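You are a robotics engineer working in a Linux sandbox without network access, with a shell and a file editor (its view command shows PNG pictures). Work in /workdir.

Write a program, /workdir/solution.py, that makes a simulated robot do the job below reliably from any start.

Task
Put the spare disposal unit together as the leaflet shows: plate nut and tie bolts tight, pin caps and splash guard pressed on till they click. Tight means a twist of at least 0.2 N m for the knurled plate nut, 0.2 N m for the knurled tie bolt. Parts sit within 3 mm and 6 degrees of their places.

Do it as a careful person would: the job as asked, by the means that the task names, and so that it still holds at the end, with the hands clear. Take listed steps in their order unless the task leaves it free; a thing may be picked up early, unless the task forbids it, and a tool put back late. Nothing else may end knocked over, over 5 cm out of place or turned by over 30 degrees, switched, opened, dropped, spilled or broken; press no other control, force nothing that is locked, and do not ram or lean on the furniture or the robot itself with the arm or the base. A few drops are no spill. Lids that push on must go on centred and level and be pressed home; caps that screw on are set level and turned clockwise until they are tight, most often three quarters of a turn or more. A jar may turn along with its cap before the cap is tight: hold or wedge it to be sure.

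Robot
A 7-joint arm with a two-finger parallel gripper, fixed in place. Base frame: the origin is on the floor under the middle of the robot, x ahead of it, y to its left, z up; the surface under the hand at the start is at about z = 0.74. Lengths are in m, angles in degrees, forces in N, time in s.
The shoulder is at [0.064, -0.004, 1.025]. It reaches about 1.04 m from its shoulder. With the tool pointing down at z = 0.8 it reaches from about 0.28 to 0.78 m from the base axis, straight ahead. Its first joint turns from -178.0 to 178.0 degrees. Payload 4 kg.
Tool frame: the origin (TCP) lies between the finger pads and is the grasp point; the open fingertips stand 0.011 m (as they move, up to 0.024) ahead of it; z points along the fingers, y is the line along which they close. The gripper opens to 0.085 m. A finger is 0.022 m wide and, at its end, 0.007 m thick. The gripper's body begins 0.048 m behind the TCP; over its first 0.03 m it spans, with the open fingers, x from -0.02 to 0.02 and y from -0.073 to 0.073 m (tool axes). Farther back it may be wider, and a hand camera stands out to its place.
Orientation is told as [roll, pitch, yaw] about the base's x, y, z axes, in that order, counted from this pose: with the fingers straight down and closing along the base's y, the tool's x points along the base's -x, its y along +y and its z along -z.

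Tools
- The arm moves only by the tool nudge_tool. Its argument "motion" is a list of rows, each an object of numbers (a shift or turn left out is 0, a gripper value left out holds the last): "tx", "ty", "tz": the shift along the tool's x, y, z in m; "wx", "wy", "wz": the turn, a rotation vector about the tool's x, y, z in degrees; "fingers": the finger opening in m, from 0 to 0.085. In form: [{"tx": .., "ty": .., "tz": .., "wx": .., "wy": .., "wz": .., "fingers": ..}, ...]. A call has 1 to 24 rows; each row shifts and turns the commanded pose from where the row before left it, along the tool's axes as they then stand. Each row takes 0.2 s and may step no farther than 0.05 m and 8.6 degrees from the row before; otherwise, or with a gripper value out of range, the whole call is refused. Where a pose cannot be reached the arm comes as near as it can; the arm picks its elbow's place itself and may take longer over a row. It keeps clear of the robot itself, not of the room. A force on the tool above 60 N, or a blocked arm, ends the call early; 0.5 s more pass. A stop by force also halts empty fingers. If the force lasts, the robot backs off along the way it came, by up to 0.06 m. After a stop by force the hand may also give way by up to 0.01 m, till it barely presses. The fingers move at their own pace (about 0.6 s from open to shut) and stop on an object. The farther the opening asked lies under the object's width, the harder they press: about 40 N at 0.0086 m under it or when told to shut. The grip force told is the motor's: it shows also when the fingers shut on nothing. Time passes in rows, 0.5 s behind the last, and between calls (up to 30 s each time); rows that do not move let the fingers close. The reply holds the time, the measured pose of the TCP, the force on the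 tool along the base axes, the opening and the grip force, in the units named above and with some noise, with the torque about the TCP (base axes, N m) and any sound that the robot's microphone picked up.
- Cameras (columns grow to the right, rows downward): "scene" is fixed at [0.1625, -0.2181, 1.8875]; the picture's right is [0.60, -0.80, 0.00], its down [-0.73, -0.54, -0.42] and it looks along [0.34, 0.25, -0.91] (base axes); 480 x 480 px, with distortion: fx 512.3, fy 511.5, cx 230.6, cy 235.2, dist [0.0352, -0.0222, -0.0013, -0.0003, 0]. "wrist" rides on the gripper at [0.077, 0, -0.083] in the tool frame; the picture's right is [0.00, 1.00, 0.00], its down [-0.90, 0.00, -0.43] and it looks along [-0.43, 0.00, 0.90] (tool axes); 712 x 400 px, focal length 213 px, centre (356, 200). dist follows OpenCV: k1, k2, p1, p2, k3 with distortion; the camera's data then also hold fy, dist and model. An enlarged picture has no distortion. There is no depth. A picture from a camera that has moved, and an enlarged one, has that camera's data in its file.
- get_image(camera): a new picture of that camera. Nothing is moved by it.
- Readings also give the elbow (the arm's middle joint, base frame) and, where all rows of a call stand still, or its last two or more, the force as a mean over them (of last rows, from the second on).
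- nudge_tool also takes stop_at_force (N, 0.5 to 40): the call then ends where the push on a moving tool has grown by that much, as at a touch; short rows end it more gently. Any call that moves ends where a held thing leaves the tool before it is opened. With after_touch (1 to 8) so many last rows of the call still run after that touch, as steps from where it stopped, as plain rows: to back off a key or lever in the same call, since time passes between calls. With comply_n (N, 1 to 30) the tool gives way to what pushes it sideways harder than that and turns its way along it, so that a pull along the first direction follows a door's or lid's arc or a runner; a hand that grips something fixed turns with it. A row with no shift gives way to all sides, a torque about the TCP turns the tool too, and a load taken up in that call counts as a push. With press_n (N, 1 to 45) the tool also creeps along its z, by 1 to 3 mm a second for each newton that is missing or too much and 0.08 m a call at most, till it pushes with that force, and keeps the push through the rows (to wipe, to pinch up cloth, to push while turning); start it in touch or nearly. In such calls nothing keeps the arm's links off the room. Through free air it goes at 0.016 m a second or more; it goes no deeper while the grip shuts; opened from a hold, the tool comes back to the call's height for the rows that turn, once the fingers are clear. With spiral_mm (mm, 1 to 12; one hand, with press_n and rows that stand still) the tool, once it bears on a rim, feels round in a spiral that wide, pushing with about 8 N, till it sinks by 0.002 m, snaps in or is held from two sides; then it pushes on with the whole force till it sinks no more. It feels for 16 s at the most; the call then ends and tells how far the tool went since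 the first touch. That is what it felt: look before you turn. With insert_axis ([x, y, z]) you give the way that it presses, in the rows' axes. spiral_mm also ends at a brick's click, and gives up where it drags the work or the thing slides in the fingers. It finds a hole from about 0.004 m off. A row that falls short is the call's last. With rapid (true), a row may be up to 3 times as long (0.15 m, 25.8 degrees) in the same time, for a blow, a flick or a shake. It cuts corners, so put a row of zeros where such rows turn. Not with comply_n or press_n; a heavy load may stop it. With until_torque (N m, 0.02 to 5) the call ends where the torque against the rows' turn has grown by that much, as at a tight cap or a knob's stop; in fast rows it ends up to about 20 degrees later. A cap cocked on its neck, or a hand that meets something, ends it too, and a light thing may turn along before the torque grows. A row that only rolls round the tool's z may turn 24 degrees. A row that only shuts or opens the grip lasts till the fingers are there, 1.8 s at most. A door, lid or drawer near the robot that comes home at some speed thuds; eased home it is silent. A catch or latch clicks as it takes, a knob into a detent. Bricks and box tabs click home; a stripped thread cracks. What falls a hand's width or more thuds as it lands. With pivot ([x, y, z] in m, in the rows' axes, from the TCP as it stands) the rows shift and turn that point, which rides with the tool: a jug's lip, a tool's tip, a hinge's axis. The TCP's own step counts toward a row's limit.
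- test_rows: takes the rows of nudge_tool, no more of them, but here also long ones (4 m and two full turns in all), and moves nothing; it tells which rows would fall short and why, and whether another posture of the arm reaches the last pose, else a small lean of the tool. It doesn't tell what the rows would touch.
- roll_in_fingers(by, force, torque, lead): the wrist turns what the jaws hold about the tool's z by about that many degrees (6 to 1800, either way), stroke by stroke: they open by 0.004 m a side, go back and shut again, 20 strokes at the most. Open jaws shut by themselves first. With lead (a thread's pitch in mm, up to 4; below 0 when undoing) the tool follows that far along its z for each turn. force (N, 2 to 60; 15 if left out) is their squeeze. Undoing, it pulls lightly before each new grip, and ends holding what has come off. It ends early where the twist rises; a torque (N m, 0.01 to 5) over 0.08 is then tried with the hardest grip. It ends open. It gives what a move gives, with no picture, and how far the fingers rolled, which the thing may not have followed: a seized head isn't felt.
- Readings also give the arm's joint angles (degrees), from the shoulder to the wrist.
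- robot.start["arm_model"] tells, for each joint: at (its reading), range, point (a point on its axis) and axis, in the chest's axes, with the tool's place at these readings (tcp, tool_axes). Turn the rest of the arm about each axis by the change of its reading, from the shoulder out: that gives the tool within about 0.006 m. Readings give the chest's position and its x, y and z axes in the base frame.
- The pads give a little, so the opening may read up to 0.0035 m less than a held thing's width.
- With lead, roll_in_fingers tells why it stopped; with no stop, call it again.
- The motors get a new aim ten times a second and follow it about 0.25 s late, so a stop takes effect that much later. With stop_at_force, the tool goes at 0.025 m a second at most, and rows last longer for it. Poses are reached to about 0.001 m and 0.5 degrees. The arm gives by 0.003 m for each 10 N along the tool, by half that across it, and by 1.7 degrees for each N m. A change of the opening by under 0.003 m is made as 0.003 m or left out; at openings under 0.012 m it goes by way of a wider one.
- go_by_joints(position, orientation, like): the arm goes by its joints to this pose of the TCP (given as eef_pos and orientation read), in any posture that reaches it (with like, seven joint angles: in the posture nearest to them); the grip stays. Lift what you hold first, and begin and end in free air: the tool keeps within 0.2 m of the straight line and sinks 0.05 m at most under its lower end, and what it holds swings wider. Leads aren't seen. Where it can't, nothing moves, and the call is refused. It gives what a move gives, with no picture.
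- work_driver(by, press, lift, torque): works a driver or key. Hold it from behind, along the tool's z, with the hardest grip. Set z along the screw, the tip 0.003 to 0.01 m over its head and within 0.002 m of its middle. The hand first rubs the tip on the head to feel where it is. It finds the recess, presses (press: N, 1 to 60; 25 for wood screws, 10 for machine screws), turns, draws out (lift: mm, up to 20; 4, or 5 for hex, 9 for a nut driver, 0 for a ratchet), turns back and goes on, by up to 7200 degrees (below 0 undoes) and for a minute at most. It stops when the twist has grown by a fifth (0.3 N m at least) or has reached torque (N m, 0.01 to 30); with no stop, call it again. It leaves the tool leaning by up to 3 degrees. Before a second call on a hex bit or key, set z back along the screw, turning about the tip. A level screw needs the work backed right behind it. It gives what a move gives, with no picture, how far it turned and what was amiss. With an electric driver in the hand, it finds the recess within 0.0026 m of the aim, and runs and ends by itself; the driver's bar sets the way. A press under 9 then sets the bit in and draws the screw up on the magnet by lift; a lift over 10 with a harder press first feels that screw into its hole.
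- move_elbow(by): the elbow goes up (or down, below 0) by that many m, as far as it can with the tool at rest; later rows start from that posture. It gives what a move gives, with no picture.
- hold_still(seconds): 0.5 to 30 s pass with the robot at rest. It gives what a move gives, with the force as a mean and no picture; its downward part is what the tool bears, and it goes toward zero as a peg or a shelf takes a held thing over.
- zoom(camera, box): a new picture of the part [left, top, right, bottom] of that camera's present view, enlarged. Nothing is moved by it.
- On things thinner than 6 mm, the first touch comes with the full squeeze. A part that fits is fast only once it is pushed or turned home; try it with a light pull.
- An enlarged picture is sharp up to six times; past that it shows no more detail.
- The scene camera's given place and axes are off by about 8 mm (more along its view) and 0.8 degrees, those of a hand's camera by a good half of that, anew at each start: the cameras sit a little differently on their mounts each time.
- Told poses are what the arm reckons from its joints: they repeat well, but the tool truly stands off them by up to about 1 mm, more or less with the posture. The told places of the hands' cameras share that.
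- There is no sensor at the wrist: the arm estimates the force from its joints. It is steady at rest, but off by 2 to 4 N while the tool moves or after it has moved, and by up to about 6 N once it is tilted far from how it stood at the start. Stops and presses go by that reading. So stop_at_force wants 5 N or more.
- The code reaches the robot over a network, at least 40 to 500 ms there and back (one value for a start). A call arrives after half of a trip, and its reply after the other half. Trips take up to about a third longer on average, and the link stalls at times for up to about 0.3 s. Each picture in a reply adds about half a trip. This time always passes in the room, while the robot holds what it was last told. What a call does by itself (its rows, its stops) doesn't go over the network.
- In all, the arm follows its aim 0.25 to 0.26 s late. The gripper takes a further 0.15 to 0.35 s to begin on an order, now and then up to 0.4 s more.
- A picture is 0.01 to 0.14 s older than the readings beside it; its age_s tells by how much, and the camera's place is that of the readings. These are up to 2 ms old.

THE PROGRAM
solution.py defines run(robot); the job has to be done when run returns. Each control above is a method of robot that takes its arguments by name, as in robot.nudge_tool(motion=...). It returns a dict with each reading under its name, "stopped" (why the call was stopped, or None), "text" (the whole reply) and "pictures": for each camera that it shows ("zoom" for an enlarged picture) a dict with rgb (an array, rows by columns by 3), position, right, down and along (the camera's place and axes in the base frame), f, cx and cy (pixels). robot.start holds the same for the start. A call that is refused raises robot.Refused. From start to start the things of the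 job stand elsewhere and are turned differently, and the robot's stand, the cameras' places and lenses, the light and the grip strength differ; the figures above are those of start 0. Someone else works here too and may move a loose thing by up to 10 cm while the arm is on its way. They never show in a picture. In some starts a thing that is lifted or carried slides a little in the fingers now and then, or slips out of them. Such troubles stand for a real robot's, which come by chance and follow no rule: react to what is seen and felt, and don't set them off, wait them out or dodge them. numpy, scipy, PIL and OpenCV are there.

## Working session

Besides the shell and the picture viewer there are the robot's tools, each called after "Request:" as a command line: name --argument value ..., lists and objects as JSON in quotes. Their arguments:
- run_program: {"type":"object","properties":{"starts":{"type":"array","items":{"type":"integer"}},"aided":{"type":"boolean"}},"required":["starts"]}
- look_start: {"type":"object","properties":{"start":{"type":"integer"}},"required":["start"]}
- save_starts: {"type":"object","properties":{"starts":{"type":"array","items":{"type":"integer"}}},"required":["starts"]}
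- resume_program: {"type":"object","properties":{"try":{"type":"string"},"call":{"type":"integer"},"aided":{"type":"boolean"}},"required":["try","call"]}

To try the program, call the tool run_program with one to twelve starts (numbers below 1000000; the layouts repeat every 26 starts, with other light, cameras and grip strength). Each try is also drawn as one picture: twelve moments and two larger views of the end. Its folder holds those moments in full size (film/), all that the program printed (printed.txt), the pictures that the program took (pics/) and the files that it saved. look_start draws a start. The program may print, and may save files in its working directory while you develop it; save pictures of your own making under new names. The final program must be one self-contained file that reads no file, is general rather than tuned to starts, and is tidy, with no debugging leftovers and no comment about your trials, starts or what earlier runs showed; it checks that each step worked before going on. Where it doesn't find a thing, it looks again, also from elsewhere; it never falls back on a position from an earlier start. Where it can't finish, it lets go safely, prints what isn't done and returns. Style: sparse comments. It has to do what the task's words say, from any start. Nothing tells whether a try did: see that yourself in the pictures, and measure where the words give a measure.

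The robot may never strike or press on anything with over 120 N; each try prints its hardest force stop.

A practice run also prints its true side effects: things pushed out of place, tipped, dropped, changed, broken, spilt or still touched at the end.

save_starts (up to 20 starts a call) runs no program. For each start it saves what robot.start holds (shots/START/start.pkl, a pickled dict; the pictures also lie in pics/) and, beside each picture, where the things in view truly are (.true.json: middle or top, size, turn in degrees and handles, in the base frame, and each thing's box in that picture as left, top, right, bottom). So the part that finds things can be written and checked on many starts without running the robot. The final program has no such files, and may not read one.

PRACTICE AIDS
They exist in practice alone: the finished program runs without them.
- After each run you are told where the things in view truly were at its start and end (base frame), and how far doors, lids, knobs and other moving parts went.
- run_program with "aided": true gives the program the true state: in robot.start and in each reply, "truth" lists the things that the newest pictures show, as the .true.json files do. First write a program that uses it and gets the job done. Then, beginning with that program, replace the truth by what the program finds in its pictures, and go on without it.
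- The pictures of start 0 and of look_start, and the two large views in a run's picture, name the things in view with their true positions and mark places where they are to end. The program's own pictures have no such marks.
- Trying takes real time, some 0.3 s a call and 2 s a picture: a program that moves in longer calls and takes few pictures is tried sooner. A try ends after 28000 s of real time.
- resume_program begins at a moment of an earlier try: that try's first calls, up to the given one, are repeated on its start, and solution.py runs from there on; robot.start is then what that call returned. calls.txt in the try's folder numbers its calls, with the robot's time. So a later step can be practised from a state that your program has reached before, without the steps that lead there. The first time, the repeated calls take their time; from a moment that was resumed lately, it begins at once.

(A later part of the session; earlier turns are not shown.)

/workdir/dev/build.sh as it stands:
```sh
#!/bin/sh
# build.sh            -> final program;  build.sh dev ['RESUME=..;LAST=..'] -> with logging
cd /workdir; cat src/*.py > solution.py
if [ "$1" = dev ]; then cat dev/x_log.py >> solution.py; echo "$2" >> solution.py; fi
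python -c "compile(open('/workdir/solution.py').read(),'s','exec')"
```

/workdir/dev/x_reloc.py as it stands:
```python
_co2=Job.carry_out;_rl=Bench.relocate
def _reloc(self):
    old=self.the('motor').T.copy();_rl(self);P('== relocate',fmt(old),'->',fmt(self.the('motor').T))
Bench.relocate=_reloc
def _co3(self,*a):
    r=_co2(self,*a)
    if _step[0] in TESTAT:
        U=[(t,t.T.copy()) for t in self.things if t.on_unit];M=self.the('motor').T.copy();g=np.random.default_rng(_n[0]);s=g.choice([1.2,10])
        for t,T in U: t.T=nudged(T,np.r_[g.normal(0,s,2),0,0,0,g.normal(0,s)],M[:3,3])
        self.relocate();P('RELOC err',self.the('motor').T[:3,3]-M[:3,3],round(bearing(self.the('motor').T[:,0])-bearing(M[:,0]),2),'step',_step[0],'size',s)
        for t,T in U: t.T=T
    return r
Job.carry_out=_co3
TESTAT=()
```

```bash
cd /workdir; cat src/h_job.py; cat dev/x_log.py
```

```text
# ---------------------------------------------------------------- the job

THREAD_TURNS = 6
HARD_TWIST, TWISTS, LEAST_TWIST = 0.45, (0.32, 0.32, 0.26, 0.26), 0.25
TRIES = 14


class Job(Handler):
    def site(self, kind, place):
        part = PARTS[kind]
        return Site(self.the(part.base), (*place[:2], part.seat), part.entry, part.release)

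    def occupant(self, kind, site):
        return next((t for t in self.all(kind) if t.on_unit and apart(t.T, seat_of(site)) < 25), None)

    def sits(self, thing, site, height=0.0):
        """Looks whether a part sits squarely, no more than that high over its seat."""
        self.inspect(thing, aligned(seat_of(site), thing), site.entry)
        seat = aligned(seat_of(site), thing)
        return height_over(thing, site) < height + 2.7 and gap(seat, thing.T)[1] < 4.5 and apart(seat, thing.T) < 3

    def put_on(self, thing, site):
        arm = self.arm
        if thing.kind == "bolt":
            ears = [Site(self.the("hopper"), (*hole[:2], -15), 69, site.entry + 9) for hole in HOLES]
            ear = min(ears, key=lambda e: apart(seat_of(e), seat_of(site)))
            self.fetch(thing, ear._replace(release=site.release))
            self.insert(ear)
            self.check_grasp()
        else:
            self.fetch(thing, site)
        self.insert(site)
        if thing.kind == "cap":
            start = arm.aim
            self.push(thing, raised(start, -22), 1.5, 28)
            arm.move(raised(start, arm.tool[2, 3] - start[2, 3]), 6)
        thing.on_unit = True
        self.release()
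        return thing

    def push(self, thing, goal, stride, force):
        clicks = self.arm.clicks
        self.arm.feel(self.arm.line(goal, stride), force)
        thing.fast = thing.kind in CLICKING and self.arm.clicks > clicks

    def press(self, thing, seat, force):
        """Pushes a part down with the fingertips, on its high side if it is a ring."""
        part, arm = PARTS[thing.kind], self.arm
        radius, opening = part.push
        top = part.grips[0].top + finger_tip(opening)
        rise = max(0, thing.T[2, 3] - seat[2, 3]) + 15
        poses = [seat @ pose(polar(radius, side, top), rotz(side + flip) @ DOWN)
                 for side in ((90,) if thing.kind == "lug" else range(0, 360, 15)) for flip in (-90, 90)]
        goal = self.easiest(poses, rise, opening, thing, lambda T: (T[:2, 3] - seat[:2, 3]) @ thing.T[:2, 2])
        self.travel(raised(goal, rise), opening)
        self.push(thing, raised(goal, -0.7 * force), 2, force)
        print("DEPTH press", thing.kind, (arm.tool[:3, 3] - goal[:3, 3]).round(2))
        # Fingers that the push has splayed spring back, which stops a move as a lost load would.
        with contextlib.suppress(Trouble):
            arm.move(raised(goal, 8), 10)
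        arm.move(raised(goal, rise), 10)
        self.lift(20)

    def installed(self, thing, site):
        if thing.fast:
            thing.T = aligned(seat_of(site), thing)
            return True
        return self.sits(thing, site, site.release if thing.kind in PITCH else 0) and thing.kind not in CLICKING

    def install(self, kind, place):
        part, site = PARTS[kind], self.site(kind, place)
        thing = self.occupant(kind, site) or self.put_on(self.loose(kind, seat_of(site)), site)
        forces = [32, 38, 40] if kind in CLICKING else [10, 15] if part.push else []
        while not self.installed(thing, site):
            if not forces or apart(thing.T, seat_of(site)) > 4:
                thing.on_unit = False
                raise Trouble("it does not sit in its place")
            self.press(thing, aligned(seat_of(site), thing), forces.pop(0))

    def reach_head(self, kind, place):
        """Brings the open fingers over the knurled head of a nut or a bolt."""
        arm, grip, site = self.arm, PARTS[kind].grips[0], self.site(kind, place)
        if not self.occupant(kind, site):
            self.install(kind, place)
        thing = self.occupant(kind, site)
        thing.T = raised(seat_of(site), height_over(thing, site))
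        goal = self.easiest(takes(thing, grip, [0]), 18, grip.width + 12, thing, lambda T: abs(arm.joints(T)[6]) / 100)
        self.travel(raised(goal, 18), grip.width + 10)
        self.grasp = inv(goal) @ thing.T
        return thing, site

    def turn_head(self, thing, site, by, twist):
        """Tells how far the fingers rolled, and the twist that stopped them, if any."""
        arm, pitch, width = self.arm, PITCH[thing.kind], PARTS[thing.kind].grips[0].width
        if arm.opening < width + 6:
            arm.grip(width + 10)
        if abs(rise := (thing.T @ inv(self.grasp))[2, 3] - arm.aim[2, 3]) > 1.5:
            arm.lower(raised(arm.aim, rise), 5)
        reply = arm.call("roll_in_fingers", by=by, torque=twist, lead=pitch)
        arm.aim, rolled, stopped = arm.tool, reply.get("fingers rolled", 0.0), reply["stopped"] or ""
        thing.T = raised(thing.T, -np.clip(height_over(thing, site), 0, pitch * rolled / 360))
        if "torque asked for" not in stopped:
            twist = max(map(float, re.findall(r"([\d.]+) N m", stopped)), default=0.0)
        return rolled, twist

    def leave_head(self, thing, site):
        self.arm.grip(PARTS[thing.kind].grips[0].width + 12)
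        self.lift(35)
        if not self.sits(thing, site):
            # Where the thread has not taken, the part is put in anew.
            thing.on_unit = thing.fast or height_over(thing, site) < site.release - 1
            raise Trouble("it did not screw down")

    def screw_in(self, kind, place):
        """Turns a part till just short of its seat; bolts that all stand so draw the hopper down level."""
        thing, site = self.reach_head(kind, place)
        turns = height_over(thing, site) / PITCH[kind]
        left = 360 * (THREAD_TURNS if turns > 0.7 * THREAD_TURNS else turns - 1) - 12
        while left > 6:
            rolled, twist = self.turn_head(thing, site, min(left, 1800), HARD_TWIST)
            left = 0 if twist or rolled < 6 else left - rolled
        self.leave_head(thing, site)

    def tighten(self, kind, place):
        thing, site = self.reach_head(kind, place)
        self.turn_head(thing, site, 180, HARD_TWIST)
        tight = any(self.turn_head(thing, site, 540, twist)[1] >= LEAST_TWIST for twist in TWISTS)
        thing.fast = thing.fast or tight
        self.leave_head(thing, site)
        if not tight:
            raise Trouble("it did not come tight")

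    def carry_out(self, action, kind, place):
        for attempt in range(TRIES):
            try:
                if attempt:
                    self.recover()
                    if apart(self.mishaps[-1], self.the("motor").T) < 120:
                        self.relocate()
                return action(self, kind, place)
            except Trouble as trouble:
                self.mishaps.append(self.arm.tool)
                if attempt == TRIES - 1 or isinstance(trouble, Hopeless):
                    raise

    def withdraw(self):
        for _ in range(2):
            with contextlib.suppress(Trouble):
                if self.held:
                    self.recover()
        with contextlib.suppress(Trouble):
            if self.held:
                self.arm.lower(raised(self.arm.aim, TABLE - self.arm.aim[2, 3]), 5)
                self.release()
            self.lift(max(0, TABLE + 330 - self.arm.aim[2, 3]))


AXIS = [np.zeros(3)]
PINS = [polar(PIN_RADIUS, side) for side in (0, 180)]
HOLES = [polar(EAR_RADIUS, ear) for ear in EARS]
LEAFLET = [
    (Job.install, "seal", AXIS),
    (Job.install, "plate", AXIS),
    (Job.install, "nut", AXIS), (Job.screw_in, "nut", AXIS), (Job.tighten, "nut", AXIS),
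    (Job.install, "lug", PINS),
    (Job.install, "cap", PINS),
    (Job.install, "ring", AXIS),
    (Job.install, "gasket", AXIS),
    (Job.install, "hopper", AXIS),
    (Job.install, "bolt", HOLES), (Job.screw_in, "bolt", HOLES), (Job.tighten, "bolt", HOLES + HOLES[:2]),
    (Job.install, "mount", AXIS),
    (Job.install, "guard", AXIS),
]
STEPS = [(action, kind, place) for action, kind, places in LEAFLET for place in places]


def run(robot):
    job, left = Job(robot), list(STEPS)
    try:
        job.survey()
        while left:
            job.carry_out(*left[0])
            left.pop(0)
        print("The disposal unit is put together.")
    except Trouble as trouble:
        undone = dict.fromkeys("%s the %s" % (action.__name__, PARTS[kind].name) for action, kind, _ in left)
        print("Stopped, as %s. Not done: %s." % (trouble, ", ".join(undone).replace("_", " ")))
    job.withdraw()


# ================= development logging (not part of the final program)
import pickle,time,sys,traceback,os
np.set_printoptions(precision=2,suppress=True,linewidth=200)
_out=open('out.txt','w');_n=[0];_truth=[[]];_t0=time.time()
_print=print
def P(*a): _print(*a,file=_out,flush=True)
def print(*a):
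    P(*a)
    if not str(a[0]).startswith('DEPTH'): _print(*a)
def fmt(T): return f"{np.round(T[:3,3],2)} tilt {tilt_of(T):.1f} yaw {bearing(T[:,0]):.1f}"
class Spy:
    def __init__(s,r): s.r=r;s.start=r.start;s.Refused=r.Refused
    def __getattr__(s,name):
        def f(**a):
            try: r=getattr(s.r,name)(**a)
            except s.r.Refused as e: P('   REFUSED',name,e);raise
            _n[0]+=1
            if r.get('truth'): _truth[0]=r['truth']
            if name not in('zoom','get_image'):
                m=a.pop('motion',None);a=a if name!='go_by_joints' else {}
                o=(f"{len(m)} rows"+(f" f={m[0]['fingers']*1000:.1f}" if 'fingers' in m[0] else '') if m else name)
                extra=[l for l in r['text'].split('\n') if l.split(':')[0] not in('clock','eef_pos','orientation','force','torque','grip_width','gripper_force','joint angles','elbow','chest position','chest axes','mean force','truth',"joints allow a turn about the tool's z of") and l.strip()]
                P(f"   #{_n[0]} t={r['clock']:.0f} {o} {a or ''} -> {np.round(1000*np.array(r['eef_pos']),1)} F{r['force']} w={r['grip_width']*1000:.1f}/{r['gripper_force']:.0f} j3={r['joint angles'][2]:.0f} j7={r['joint angles'][6]:.0f}",'| '.join(extra).replace(": the force on the tool changed by as much as was asked; the commanded pose now lies on the row's line, as far along as the tool got",' (force)')[:400],'STOP' if r['stopped'] else '',r.get('heard') or '')
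            return r
        return f
def _draw(v,sh,T):
    im=v.rgb.copy();Pn,uv,n=v.outline(sh,T)
    if len(Pn):
        d,w=v.match(uv,n,3)
        for p,ok in zip(uv,(abs(d)<1.5)&(w>.4)):
            cv2.circle(im,tuple(int(x) for x in np.round(p*8)),8,(0,255,0) if ok else (255,0,255),-1,cv2.LINE_AA,3)
    return im
def _err(kind,shape,R):
    if kind not in PARTS: return ''
    Q=apply(R,shape.points);m=apply(R,(shape.points.min(0)+shape.points.max(0))/2)
    E=[m-1000*np.array(t['centre']) for t in _truth[0] if PARTS[kind].name in t['name']]
    return f"err={np.round(min(E,key=np.linalg.norm),1)}" if E else ''
_fit=fit;_fits=[]
def fit(views,shape,T,*a,**k):
    R=_fit(views,shape,T,*a,**k)
    st=[f.name for f in traceback.extract_stack()]
    if 'take_stock' not in st and 'calibrate' not in st and 'detect' not in st and 'true_up' not in st and ('recognise' not in st or st[-2]=='_recog'):
        kind=next((k for k,s in SHAPES.items() if s is shape),'?');v=views[-1]
        who=[s for s in st if s not in('fit','settle','wrapped','<listcomp>','<genexpr>','<lambda>')][-1]
        ag=shown(v,shape,R)
        A=v.tool[:3,:3]
        P(f" fit#{_n[0]} {who} {kind} {fmt(R)} d={R[:3,3]-T[:3,3]} tool d={(R[:3,3]-T[:3,3])@A} r={rotvec(R[:3,:3]@T[:3,:3].T)@A} ag={ag:.2f} n={len(v.outline(shape,R)[0])}",_err(kind,shape,R))
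        im=_draw(v,shape,R);cv2.putText(im,f"{_n[0]} {who} {kind} {ag:.2f}",(5,20),0,.7,(255,255,0),2)
        cv2.imwrite(f"f{_n[0]:03d}_{kind}{'b'*bool(_fits and _fits[-1]['n']==_n[0])}.jpg",im[...,::-1])
        if _fits and _fits[-1]['n']==_n[0]: return R
        _fits.append(dict(png=cv2.imencode('.png',v.rgb)[1],n=_n[0],who=who,kind=kind,T0=T,T=R,camera=v.camera,tool=v.tool,f=v.f,centre=v.centre,screens=[(next((k for k,s in SHAPES.items() if s is x[0]),'fingers'),x[1]) for x in v.screens],opening=_job[0].arm.opening,truth=_truth[0]))
    return R
_job=[None]
_rec=Bench.recognise;_la=Bench.look_at;_lastview=[0]
def _look_at(self,*a,**k): _lastview[0]=_la(self,*a,**k);return _lastview[0]
def confirm(self,thing):
    _job[0]=self;r=_rec(self,thing);fit([_lastview[0]],thing.shape,thing.T,[0]*6,(2,));P(f'   sure {r:.2f}');return r
Bench.look_at=_look_at;Bench.recognise=confirm
def _wrap(cls,name,after=None):
    if not hasattr(cls,name): return
    f=getattr(cls,name)
    def wrapped(self,*a,**k):
        _job[0]=self;t=time.time()
        if not after: P(f"== {name}",*[getattr(x,'kind',x) for x in a if isinstance(x,(str,Thing,int,float))],f'(call {_n[0]}, real {time.time()-_t0:.0f})')
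        try: r=f(self,*a,**k)
        except Trouble as e: P(' TROUBLE in',name,e);raise
        if after: after(self,r,time.time()-t,*a)
        return r
    wrapped.__name__=name;setattr(cls,name,wrapped)
def _plan(self,r,t,thing,*a):
    if thing not in self.things: return
    if r is None: return P(f' plan {thing.kind} None {t:.1f}s')
    a,b=thing.T@inv(r.grasp),r.seat@inv(r.grasp)
    P(f' plan {thing.kind} {fmt(thing.T)} pick lean {180-tilt_of(a):.0f} q={self.arm.joints(a).round()} place lean {180-tilt_of(b):.0f} q={np.round(self.arm.joints(b) if self.arm.joints(b) is not None else 0)} {t:.1f}s')
def _stock(self,r,t,*a):
    new=[x for x in self.things if not hasattr(x,'told')]
    for x in new: x.told=1
    P(f' stock {t:.1f}s',*[f"{x.kind}{np.round(x.middle).astype(int)}" for x in new],'missing',self.missing())
_wrap(Job,'plan',_plan);_wrap(Bench,'take_stock',_stock)
_wrap(Bench,'calibrate',lambda s,r,t,*a:P(' calib',s.camera.correction[:3,3],rotvec(s.camera.correction[:3,:3]),fmt(s.the('motor').T)))
for _m in('install','screw_in','tighten','search','set_down','regrasp','draw_out','press','recover'): _wrap(Job,_m)
STEPS[:]=[(getattr(Job,a.__name__),k,p) for a,k,p in STEPS]
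_inst=Job.carry_out;_step=[0]
def _lag(name):
    f=getattr(Arm,name)
    def g(self,goal,*a,**k):
        r=f(self,goal,*a,**k)
        if traceback.extract_stack()[-2].name=='insert': P('    lag',name,self.tool[:3,3]-goal[:3,3],rotvec(self.tool[:3,:3]@goal[:3,:3].T))
        return r
    setattr(Arm,name,g)
_lag('move');_lag('lower')
def _state(job): return dict(things=[dict(t.__dict__,shape=None) for t in job.things],X=job.camera.correction,off=job.camera.offsets,aim=job.arm.aim,step=_step[0],n=_n[0],rest={k:v for k,v in job.__dict__.items() if k not in('arm','camera','scene','things','held','target')})
def _install(self,*a,**k):
    pickle.dump(_state(self),open(f'state{_n[0]}.pkl','wb'))
    if _step[0]>=LAST: raise SystemExit
    r=_inst(self,*a,**k);_step[0]+=1
    P(' truth',[(np.round(1000*np.array(t['centre'])).tolist(),t.get('turn_deg',t.get('yaw'))) for t in _truth[0] if PARTS[a[1]].name in t['name']])
    return r
Job.carry_out=_install
RESUME=None;LAST=99
_run=run
def run(robot):
    spy=Spy(robot)
    if RESUME:
        d=os.path.dirname(RESUME);S=pickle.load(open(RESUME,'rb'));now=robot.start
        spy.start=dict(pickle.load(open(d+'/start.pkl','rb')));_n[0]=S['n'];_step[0]=S['step']
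        def survey(job):
            job.arm.call('hold_still',seconds=0.5);job.arm.aim=S['aim'];job.__dict__.update(S['rest']);job.camera.correction=S['X'];job.camera.offsets=S['off']
            for t in S['things']:
                x=Thing(t['kind'],t['T']);x.__dict__.update(t,shape=x.shape);job.things.append(x)
        Job.survey=survey;del STEPS[:S['step']]
    pickle.dump(dict(spy.start),open('start.pkl','wb'))
    try: _run(spy)
    except SystemExit: pass
    except Exception: P(traceback.format_exc());_print(traceback.format_exc()[-100:])
    pickle.dump(_fits,open('fits.pkl','wb'))
    P('END real',time.time()-_t0,'cpu',time.process_time())
```

```bash
cd /workdir; dev/build.sh dev "$(cat dev/x_reloc.py)
TESTAT=(2,10,12,15,24)"; tail -5 solution.py; cd dev; time PYTHONPATH=.:$PYTHONPATH timeout 500 python t_plan.py '[0,2,17]' 2>&1 | tail -20
```

```text
        for t,T in U: t.T=T
    return r
Job.carry_out=_co3
TESTAT=()
TESTAT=(2,10,12,15,24)
0 calls 334 room 2 cpu 15 ring:3s gasket:4s h60/7 h60/3 h60/6
2 calls 371 room 0 cpu 17 detour:bolt h50/4 bolt:4s h50/4 detour:bolt h60/6
17 calls 384 room 2 cpu 21 detour:lug gasket:5s b60/12 h0/14 detour:bolt h50/4 bolt:3s h60/3
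real	0m37.080s
user	0m54.041s
sys	0m0.129s
```

Request:
run_program --starts '[126,127]'

```text
start 126: the program ran to its end; ended at 1981 s after 556 calls; force stops 0; side effects: none; picture: runs/036_start126/film.png
truly, at the start (base frame, m): shaft seal middle [0.437, -0.004, 0.744], turned -5.0 degrees; turning plate middle [0.472, 0.219, 0.751], turned -11.0 degrees; swivel lug middle [0.444, 0.432, 0.745], turned 157.0 degrees; swivel lug middle [0.385, 0.105, 0.745], turned 110.0 degrees; slotted ring middle [0.422, 0.339, 0.757], turned -89.0 degrees; green gasket middle [0.623, 0.208, 0.755], turned -74.0 degrees; black hopper middle [0.668, -0.214, 0.783], turned 110.0 degrees; mounting ring middle [0.432, -0.4, 0.744], turned -78.0 degrees; knurled plate nut middle [0.533, 0.347, 0.75], turned -36.0 degrees; splash guard middle [0.682, -0.406, 0.748], turned -172.0 degrees; red pin cap middle [0.453, 0.118, 0.745], turned -95.0 degrees; red pin cap middle [0.379, 0.034, 0.745], turned -164.0 degrees; knurled tie bolt middle [0.439, -0.383, 0.753], turned -159.0 degrees; knurled tie bolt middle [0.486, -0.29, 0.748], turned 127.0 degrees; knurled tie bolt middle [0.453, -0.494, 0.748], turned 110.0 degrees; disposal unit motor middle [0.561, -0.005, 0.802], turned -90.0 degrees
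truly, at the end (base frame, m): turning plate middle [0.575, -0.001, 0.844], turned -91.0 degrees; swivel lug middle [0.575, 0.03, 0.842], turned 89.0 degrees; slotted ring middle [0.575, 0.0, 0.842], turned -135.0 degrees; green gasket middle [0.575, -0.001, 0.848], turned -96.0 degrees; black hopper middle [0.582, 0.012, 0.894], turned 150.0 degrees; mounting ring middle [0.574, -0.001, 0.909], turned -34.0 degrees; knurled plate nut middle [0.575, 0.0, 0.859], turned -86.0 degrees; splash guard middle [0.575, -0.001, 0.934], turned -151.0 degrees; red pin cap middle [0.576, 0.03, 0.853], turned -165.0 degrees; knurled tie bolt middle [0.616, 0.069, 0.88], turned 24.0 degrees; knurled tie bolt middle [0.615, -0.07, 0.88], turned 117.0 degrees; knurled tie bolt middle [0.495, 0.0, 0.88], turned 170.0 degrees; disposal unit motor middle [0.562, -0.005, 0.802], turned -90.0 degrees; ring rest middle [0.621, 0.211, 0.746], turned -76.0 degrees; bolt block middle [0.43, -0.2, 0.76], turned -90.0 degrees; leaflet middle [0.842, 0.27, 0.873], turned -90.0 degrees
The disposal unit is put together.

start 127: the program ran to its end; ended at 2134 s after 635 calls; force stops 0; side effects: none; picture: runs/036_start127/film.png
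truly, at the start (base frame, m): shaft seal middle [0.278, -0.247, 0.744], turned -73.0 degrees; turning plate middle [0.376, -0.208, 0.751], turned -160.0 degrees; swivel lug middle [0.518, -0.383, 0.745], turned 85.0 degrees; swivel lug middle [0.435, -0.346, 0.745], turned 104.0 degrees; slotted ring middle [0.547, -0.09, 0.757], turned -140.0 degrees; green gasket middle [0.634, -0.227, 0.755], turned -139.0 degrees; black hopper middle [0.249, -0.616, 0.783], turned -136.0 degrees; mounting ring middle [-0.038, -0.612, 0.744], turned 175.0 degrees; knurled plate nut middle [0.158, -0.478, 0.75], turned -142.0 degrees; splash guard middle [0.115, -0.852, 0.748], turned -109.0 degrees; red pin cap middle [0.512, -0.269, 0.745], turned -17.0 degrees; red pin cap middle [0.262, -0.197, 0.745], turned 104.0 degrees; knurled tie bolt middle [0.123, -0.68, 0.748], turned 51.0 degrees; knurled tie bolt middle [0.217, -0.339, 0.748], turned 146.0 degrees; knurled tie bolt middle [0.067, -0.583, 0.748], turned -137.0 degrees; bolt block middle [0.092, -0.445, 0.76], turned -135.0 degrees
truly, at the end (base frame, m): turning plate middle [0.336, -0.407, 0.844], turned -135.0 degrees; swivel lug middle [0.358, -0.386, 0.842], turned 44.0 degrees; slotted ring middle [0.336, -0.407, 0.842], turned 179.0 degrees; green gasket middle [0.336, -0.407, 0.848], turned -167.0 degrees; black hopper middle [0.324, -0.397, 0.894], turned -135.0 degrees; mounting ring middle [0.334, -0.408, 0.909], turned -140.0 degrees; knurled plate nut middle [0.336, -0.407, 0.859], turned -129.0 degrees; splash guard middle [0.335, -0.407, 0.934], turned -59.0 degrees; red pin cap middle [0.358, -0.386, 0.853], turned -32.0 degrees; knurled tie bolt middle [0.279, -0.35, 0.88], turned 123.0 degrees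; knurled tie bolt middle [0.314, -0.484, 0.88], turned 46.0 degrees; knurled tie bolt middle [0.413, -0.387, 0.88], turned -36.0 degrees; disposal unit motor middle [0.322, -0.401, 0.802], turned -135.0 degrees; bolt block middle [0.092, -0.445, 0.76], turned -135.0 degrees; leaflet middle [0.715, -0.404, 0.873], turned -135.0 degrees
The disposal unit is put together.
```

```bash
cd /workdir; grep -hE "RELOC|relocate|TROUBLE|END" runs/036_start126/out.txt; echo; grep -hE "RELOC|relocate|TROUBLE|END" runs/036_start127/out.txt; cat dev/ov.sh
```

```text
 fit#90 relocate motor [574.61  -0.61 739.98] tilt 0.0 yaw -90.1 d=[-0.5   0.49 -0.  ] tool d=[-0.06 -0.7   0.02] r=[0.01 0.   0.07] ag=0.85 n=881 
 fit#90 relocate motor [574.61  -0.61 739.98] tilt 0.0 yaw -90.1 d=[-0.5   0.49 -0.  ] tool d=[-0.06 -0.7   0.02] r=[0.01 0.   0.07] ag=0.85 n=881 
 fit#90 relocate motor [574.61  -0.61 739.98] tilt 0.0 yaw -90.1 d=[-0.5   0.49 -0.  ] tool d=[-0.06 -0.7   0.02] r=[0.01 0.   0.07] ag=0.85 n=881 
 fit#90 relocate motor [574.61  -0.59 739.98] tilt 0.0 yaw -90.1 d=[-0.5  -0.69 -0.  ] tool d=[-0.82  0.2   0.15] r=[0.01 0.   0.07] ag=0.85 n=881 
== relocate [573.92   2.5  739.98] tilt 0.0 yaw -92.0 -> [574.61  -0.61 739.98] tilt 0.0 yaw -90.1
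RELOC err [ 0.01  0.07 -0.  ] -0.0 step 2 size 1.2
 fit#248 relocate motor [574.66  -0.56 739.98] tilt 0.0 yaw -90.0 d=[-0.29 -0.09 -0.  ] tool d=[-0.27 -0.13  0.05] r=[ 0.11 -0.    0.58] ag=0.70 n=704 
 fit#248 relocate motor [574.67  -0.57 739.98] tilt 0.0 yaw -90.1 d=[-0.29 -0.1  -0.  ] tool d=[-0.28 -0.12  0.05] r=[-0.07  0.   -0.37] ag=0.70 n=704 
 fit#248 relocate motor [574.53  -0.57 739.98] tilt 0.0 yaw -90.1 d=[ 0.78 -0.1  -0.  ] tool d=[ 0.51  0.59 -0.09] r=[-0.07  0.   -0.36] ag=0.70 n=703 
 fit#248 relocate motor [574.67  -0.57 739.98] tilt 0.0 yaw -90.1 d=[-0.29 -0.1  -0.  ] tool d=[-0.28 -0.12  0.05] r=[-0.07  0.   -0.37] ag=0.70 n=704 
== relocate [579.75  10.33 739.98] tilt 0.0 yaw -73.5 -> [574.53  -0.57 739.98] tilt 0.0 yaw -90.1
RELOC err [-0.07  0.11 -0.  ] -0.03 step 10 size 10.0
 fit#302 relocate hopper [574.12  -0.34 851.  ] tilt 0.1 yaw 29.9 d=[-0.55 -0.4  -0.  ] tool d=[-0.16  0.66  0.03] r=[ 0.02 -0.    0.12] ag=0.91 n=634 
 fit#302 relocate hopper [573.85  -0.38 851.  ] tilt 0.1 yaw 29.9 d=[ 0.38 -0.44 -0.  ] tool d=[ 0.56  0.09 -0.1 ] r=[ 0.03 -0.    0.15] ag=0.91 n=634 
 fit#302 relocate hopper [573.83  -0.57 851.  ] tilt 0.1 yaw 29.8 d=[ 0.36  0.57 -0.  ] tool d=[-0.08 -0.67  0.01] r=[ 0.03 -0.    0.16] ag=0.90 n=633 
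 fit#302 relocate hopper [573.85  -0.38 851.  ] tilt 0.1 yaw 29.9 d=[ 0.38 -0.44 -0.  ] tool d=[ 0.56  0.09 -0.1 ] r=[ 0.03 -0.    0.15] ag=0.91 n=634 
== relocate [598.84  -2.74 739.98] tilt 0.0 yaw -97.6 -> [592.53  -7.81 739.98] tilt 0.0 yaw -103.7
RELOC err [17.93 -7.13 -0.  ] -13.67 step 12 size 10.0
 TROUBLE in install it lies otherwise than it seemed
 fit#413 relocate hopper [574.44  -1.15 851.  ] tilt 0.1 yaw 29.7 d=[-0.39  0.38 -0.  ] tool d=[-0.05 -0.54  0.01] r=[-0.01  0.   -0.04] ag=0.84 n=589 
 fit#413 relocate hopper [574.44  -1.15 851.  ] tilt 0.1 yaw 29.7 d=[-0.39  0.38 -0.  ] tool d=[-0.05 -0.54  0.01] r=[-0.01  0.   -0.04] ag=0.84 n=589 
 fit#413 relocate hopper [574.44  -1.15 851.  ] tilt 0.1 yaw 29.7 d=[-0.39  0.38 -0.  ] tool d=[-0.05 -0.54  0.01] r=[-0.01  0.   -0.04] ag=0.84 n=589 
 fit#413 relocate hopper [574.46  -0.91 851.  ] tilt 0.1 yaw 29.8 d=[-0.37 -0.58 -0.  ] tool d=[-0.65  0.2   0.12] r=[-0.01  0.   -0.07] ag=0.84 n=588 
== relocate [567.64  -8.31 739.98] tilt 0.0 yaw -95.5 -> [563.22 -13.56 739.98] tilt 0.0 yaw -97.5
RELOC err [-11.38 -12.87   0.  ] -7.42 step 15 size 10.0
 fit#526 relocate hopper [574.2   -1.34 851.  ] tilt 0.1 yaw 29.4 d=[-0.14  0.05 -0.  ] tool d=[-0.14  0.05  0.02] r=[-0.03  0.   -0.17] ag=0.80 n=444 
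 fit#526 relocate hopper [574.2   -1.34 851.  ] tilt 0.1 yaw 29.4 d=[-0.14  0.05 -0.  ] tool d=[-0.14  0.05  0.02] r=[-0.03  0.   -0.17] ag=0.80 n=444 
 fit#526 relocate hopper [574.2   -1.34 851.  ] tilt 0.1 yaw 29.4 d=[-0.14  0.05 -0.  ] tool d=[-0.14  0.05  0.02] r=[-0.03  0.   -0.17] ag=0.80 n=444 
 fit#526 relocate hopper [574.2   -1.34 851.  ] tilt 0.1 yaw 29.4 d=[-0.14  0.05 -0.  ] tool d=[-0.14  0.05  0.02] r=[-0.03  0.   -0.17] ag=0.80 n=444 
== relocate [576.97   1.72 739.98] tilt 0.0 yaw -93.8 -> [577.21  -9.38 739.98] tilt 0.0 yaw -99.6
RELOC err [ 2.61 -8.69 -0.  ] -9.54 step 24 size 10.0
END real 2053.367375612259 cpu 147.65483729

 fit#132 relocate motor [ 335.55 -406.4   739.99] tilt 0.0 yaw -135.4 d=[0.39 0.06 0.  ] tool d=[-0.1  -0.38  0.02] r=[-0.05 -0.   -0.3 ] ag=0.85 n=866 
 fit#132 relocate motor [ 335.55 -406.4   739.99] tilt 0.0 yaw -135.4 d=[0.39 0.06 0.  ] tool d=[-0.1  -0.38  0.02] r=[-0.05 -0.   -0.3 ] ag=0.85 n=866 
 fit#132 relocate motor [ 335.55 -406.4   739.99] tilt 0.0 yaw -135.4 d=[0.39 0.06 0.  ] tool d=[-0.1  -0.38  0.02] r=[-0.05 -0.   -0.3 ] ag=0.85 n=866 
 fit#132 relocate motor [ 335.55 -406.4   739.99] tilt 0.0 yaw -135.4 d=[0.39 0.06 0.  ] tool d=[-0.1  -0.38  0.02] r=[-0.05 -0.   -0.3 ] ag=0.85 n=866 
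== relocate [ 337.56 -407.66  739.99] tilt 0.0 yaw -135.7 -> [ 335.55 -406.4   739.99] tilt 0.0 yaw -135.4
RELOC err [0.15 0.26 0.  ] 0.03 step 2 size 1.2
 fit#289 relocate motor [ 335.57 -406.46  739.99] tilt 0.0 yaw -135.4 d=[ 0.36 -0.18  0.  ] tool d=[ 0.39  0.07 -0.07] r=[0.02 0.   0.11] ag=0.76 n=627 
 fit#289 relocate motor [ 335.57 -406.46  739.99] tilt 0.0 yaw -135.4 d=[ 0.36 -0.18  0.  ] tool d=[ 0.39  0.07 -0.07] r=[0.02 0.   0.11] ag=0.76 n=627 
 fit#289 relocate motor [ 335.57 -406.46  739.99] tilt 0.0 yaw -135.4 d=[ 0.36 -0.18  0.  ] tool d=[ 0.39  0.07 -0.07] r=[0.02 0.   0.11] ag=0.76 n=627 
 fit#289 relocate motor [ 335.57 -406.46  739.99] tilt 0.0 yaw -135.4 d=[ 0.36 -0.18  0.  ] tool d=[ 0.39  0.07 -0.07] r=[0.02 0.   0.11] ag=0.76 n=627 
== relocate [ 329.21 -412.28  739.99] tilt 0.0 yaw -123.3 -> [ 335.57 -406.46  739.99] tilt 0.0 yaw -135.4
RELOC err [0.16 0.21 0.  ] -0.01 step 10 size 10.0
 fit#345 relocate hopper [ 335.22 -406.2   850.69] tilt 0.2 yaw -15.0 d=[-0.08 -0.16 -0.  ] tool d=[ 0.16  0.06 -0.03] r=[-0.08  0.   -0.46] ag=0.86 n=626 
 fit#345 relocate hopper [ 335.21 -406.19  850.69] tilt 0.2 yaw -15.0 d=[-0.09 -0.15 -0.  ] tool d=[ 0.16  0.08 -0.03] r=[ 0.09 -0.    0.5 ] ag=0.86 n=626 
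 fit#345 relocate hopper [ 335.21 -406.19  850.69] tilt 0.2 yaw -15.0 d=[-0.09 -0.15 -0.  ] tool d=[ 0.16  0.08 -0.03] r=[ 0.09 -0.    0.5 ] ag=0.86 n=626 
 fit#345 relocate hopper [ 335.22 -406.2   850.69] tilt 0.2 yaw -15.0 d=[-0.08 -0.16 -0.  ] tool d=[ 0.16  0.06 -0.03] r=[-0.08  0.   -0.46] ag=0.86 n=626 
== relocate [ 335.65 -407.12  739.99] tilt 0.0 yaw -134.6 -> [ 336.67 -409.7   739.99] tilt 0.0 yaw -136.2
RELOC err [ 1.26 -3.04 -0.  ] -0.76 step 12 size 1.2
 fit#468 relocate hopper [ 334.72 -406.38  850.69] tilt 0.2 yaw -15.2 d=[ 0.3  -0.17 -0.  ] tool d=[ 0.33  0.08 -0.06] r=[-0.1  -0.   -0.56] ag=0.82 n=561 
 fit#468 relocate hopper [ 334.7  -406.37  850.69] tilt 0.2 yaw -14.9 d=[ 0.28 -0.16 -0.  ] tool d=[ 0.31  0.07 -0.05] r=[0.03 0.   0.17] ag=0.82 n=560 
 fit#468 relocate hopper [ 335.05 -406.25  850.69] tilt 0.2 yaw -15.0 d=[-0.58 -0.04 -0.  ] tool d=[-0.54  0.2   0.09] r=[0.04 0.   0.25] ag=0.81 n=561 
 fit#468 relocate hopper [ 334.7  -406.37  850.69] tilt 0.2 yaw -14.9 d=[ 0.28 -0.16 -0.  ] tool d=[ 0.31  0.07 -0.05] r=[0.03 0.   0.17] ag=0.82 n=560 
== relocate [ 322.69 -414.51  739.99] tilt 0.0 yaw -148.7 -> [ 322.26 -408.17  739.99] tilt 0.0 yaw -139.9
RELOC err [-13.14  -1.5   -0.  ] -4.51 step 15 size 10.0
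 fit#585 relocate hopper [ 334.87 -407.    850.69] tilt 0.2 yaw -15.7 d=[-0.24 -0.12 -0.  ] tool d=[ 0.14  0.23 -0.02] r=[-0.02  0.   -0.13] ag=0.78 n=490 
 fit#585 relocate hopper [ 334.87 -407.    850.69] tilt 0.2 yaw -15.7 d=[-0.24 -0.12 -0.  ] tool d=[ 0.14  0.23 -0.02] r=[-0.02  0.   -0.13] ag=0.78 n=490 
 fit#585 relocate hopper [ 334.87 -407.    850.69] tilt 0.2 yaw -15.7 d=[-0.24 -0.12 -0.  ] tool d=[ 0.14  0.23 -0.02] r=[-0.02  0.   -0.13] ag=0.78 n=490 
 fit#585 relocate hopper [ 334.87 -407.    850.69] tilt 0.2 yaw -15.7 d=[-0.24 -0.12 -0.  ] tool d=[ 0.14  0.23 -0.02] r=[-0.02  0.   -0.13] ag=0.78 n=490 
== relocate [ 348.48 -409.2   739.99] tilt 0.0 yaw -145.0 -> [ 349.64 -406.77  740.  ] tilt 0.0 yaw -134.9
RELOC err [14.23 -0.11  0.  ] 0.49 step 24 size 10.0
END real 2219.612730026245 cpu 153.624544592
#!/bin/sh
# ov.sh RUNPREFIX : troubles of each run
for d in /workdir/runs/$1*; do echo ">> $(basename $d)"; awk '/^== (install|tighten)/{k=$2" "$3} /^   #/{n=$1} /TROUBLE/{if(n!=m){sub(/ TROUBLE in [a-z_]+ /,"");sub(/a move fell short .stopped in row [0-9]+: /,"");print n,k,":",substr($0,1,50)};m=n} /^== (press|regrasp)/{print n,$2,$3} /^END|^The disposal|^Stopped/{print substr($0,1,60)}' $d/out.txt | uniq -f1 | head -${2:-14}; done
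```

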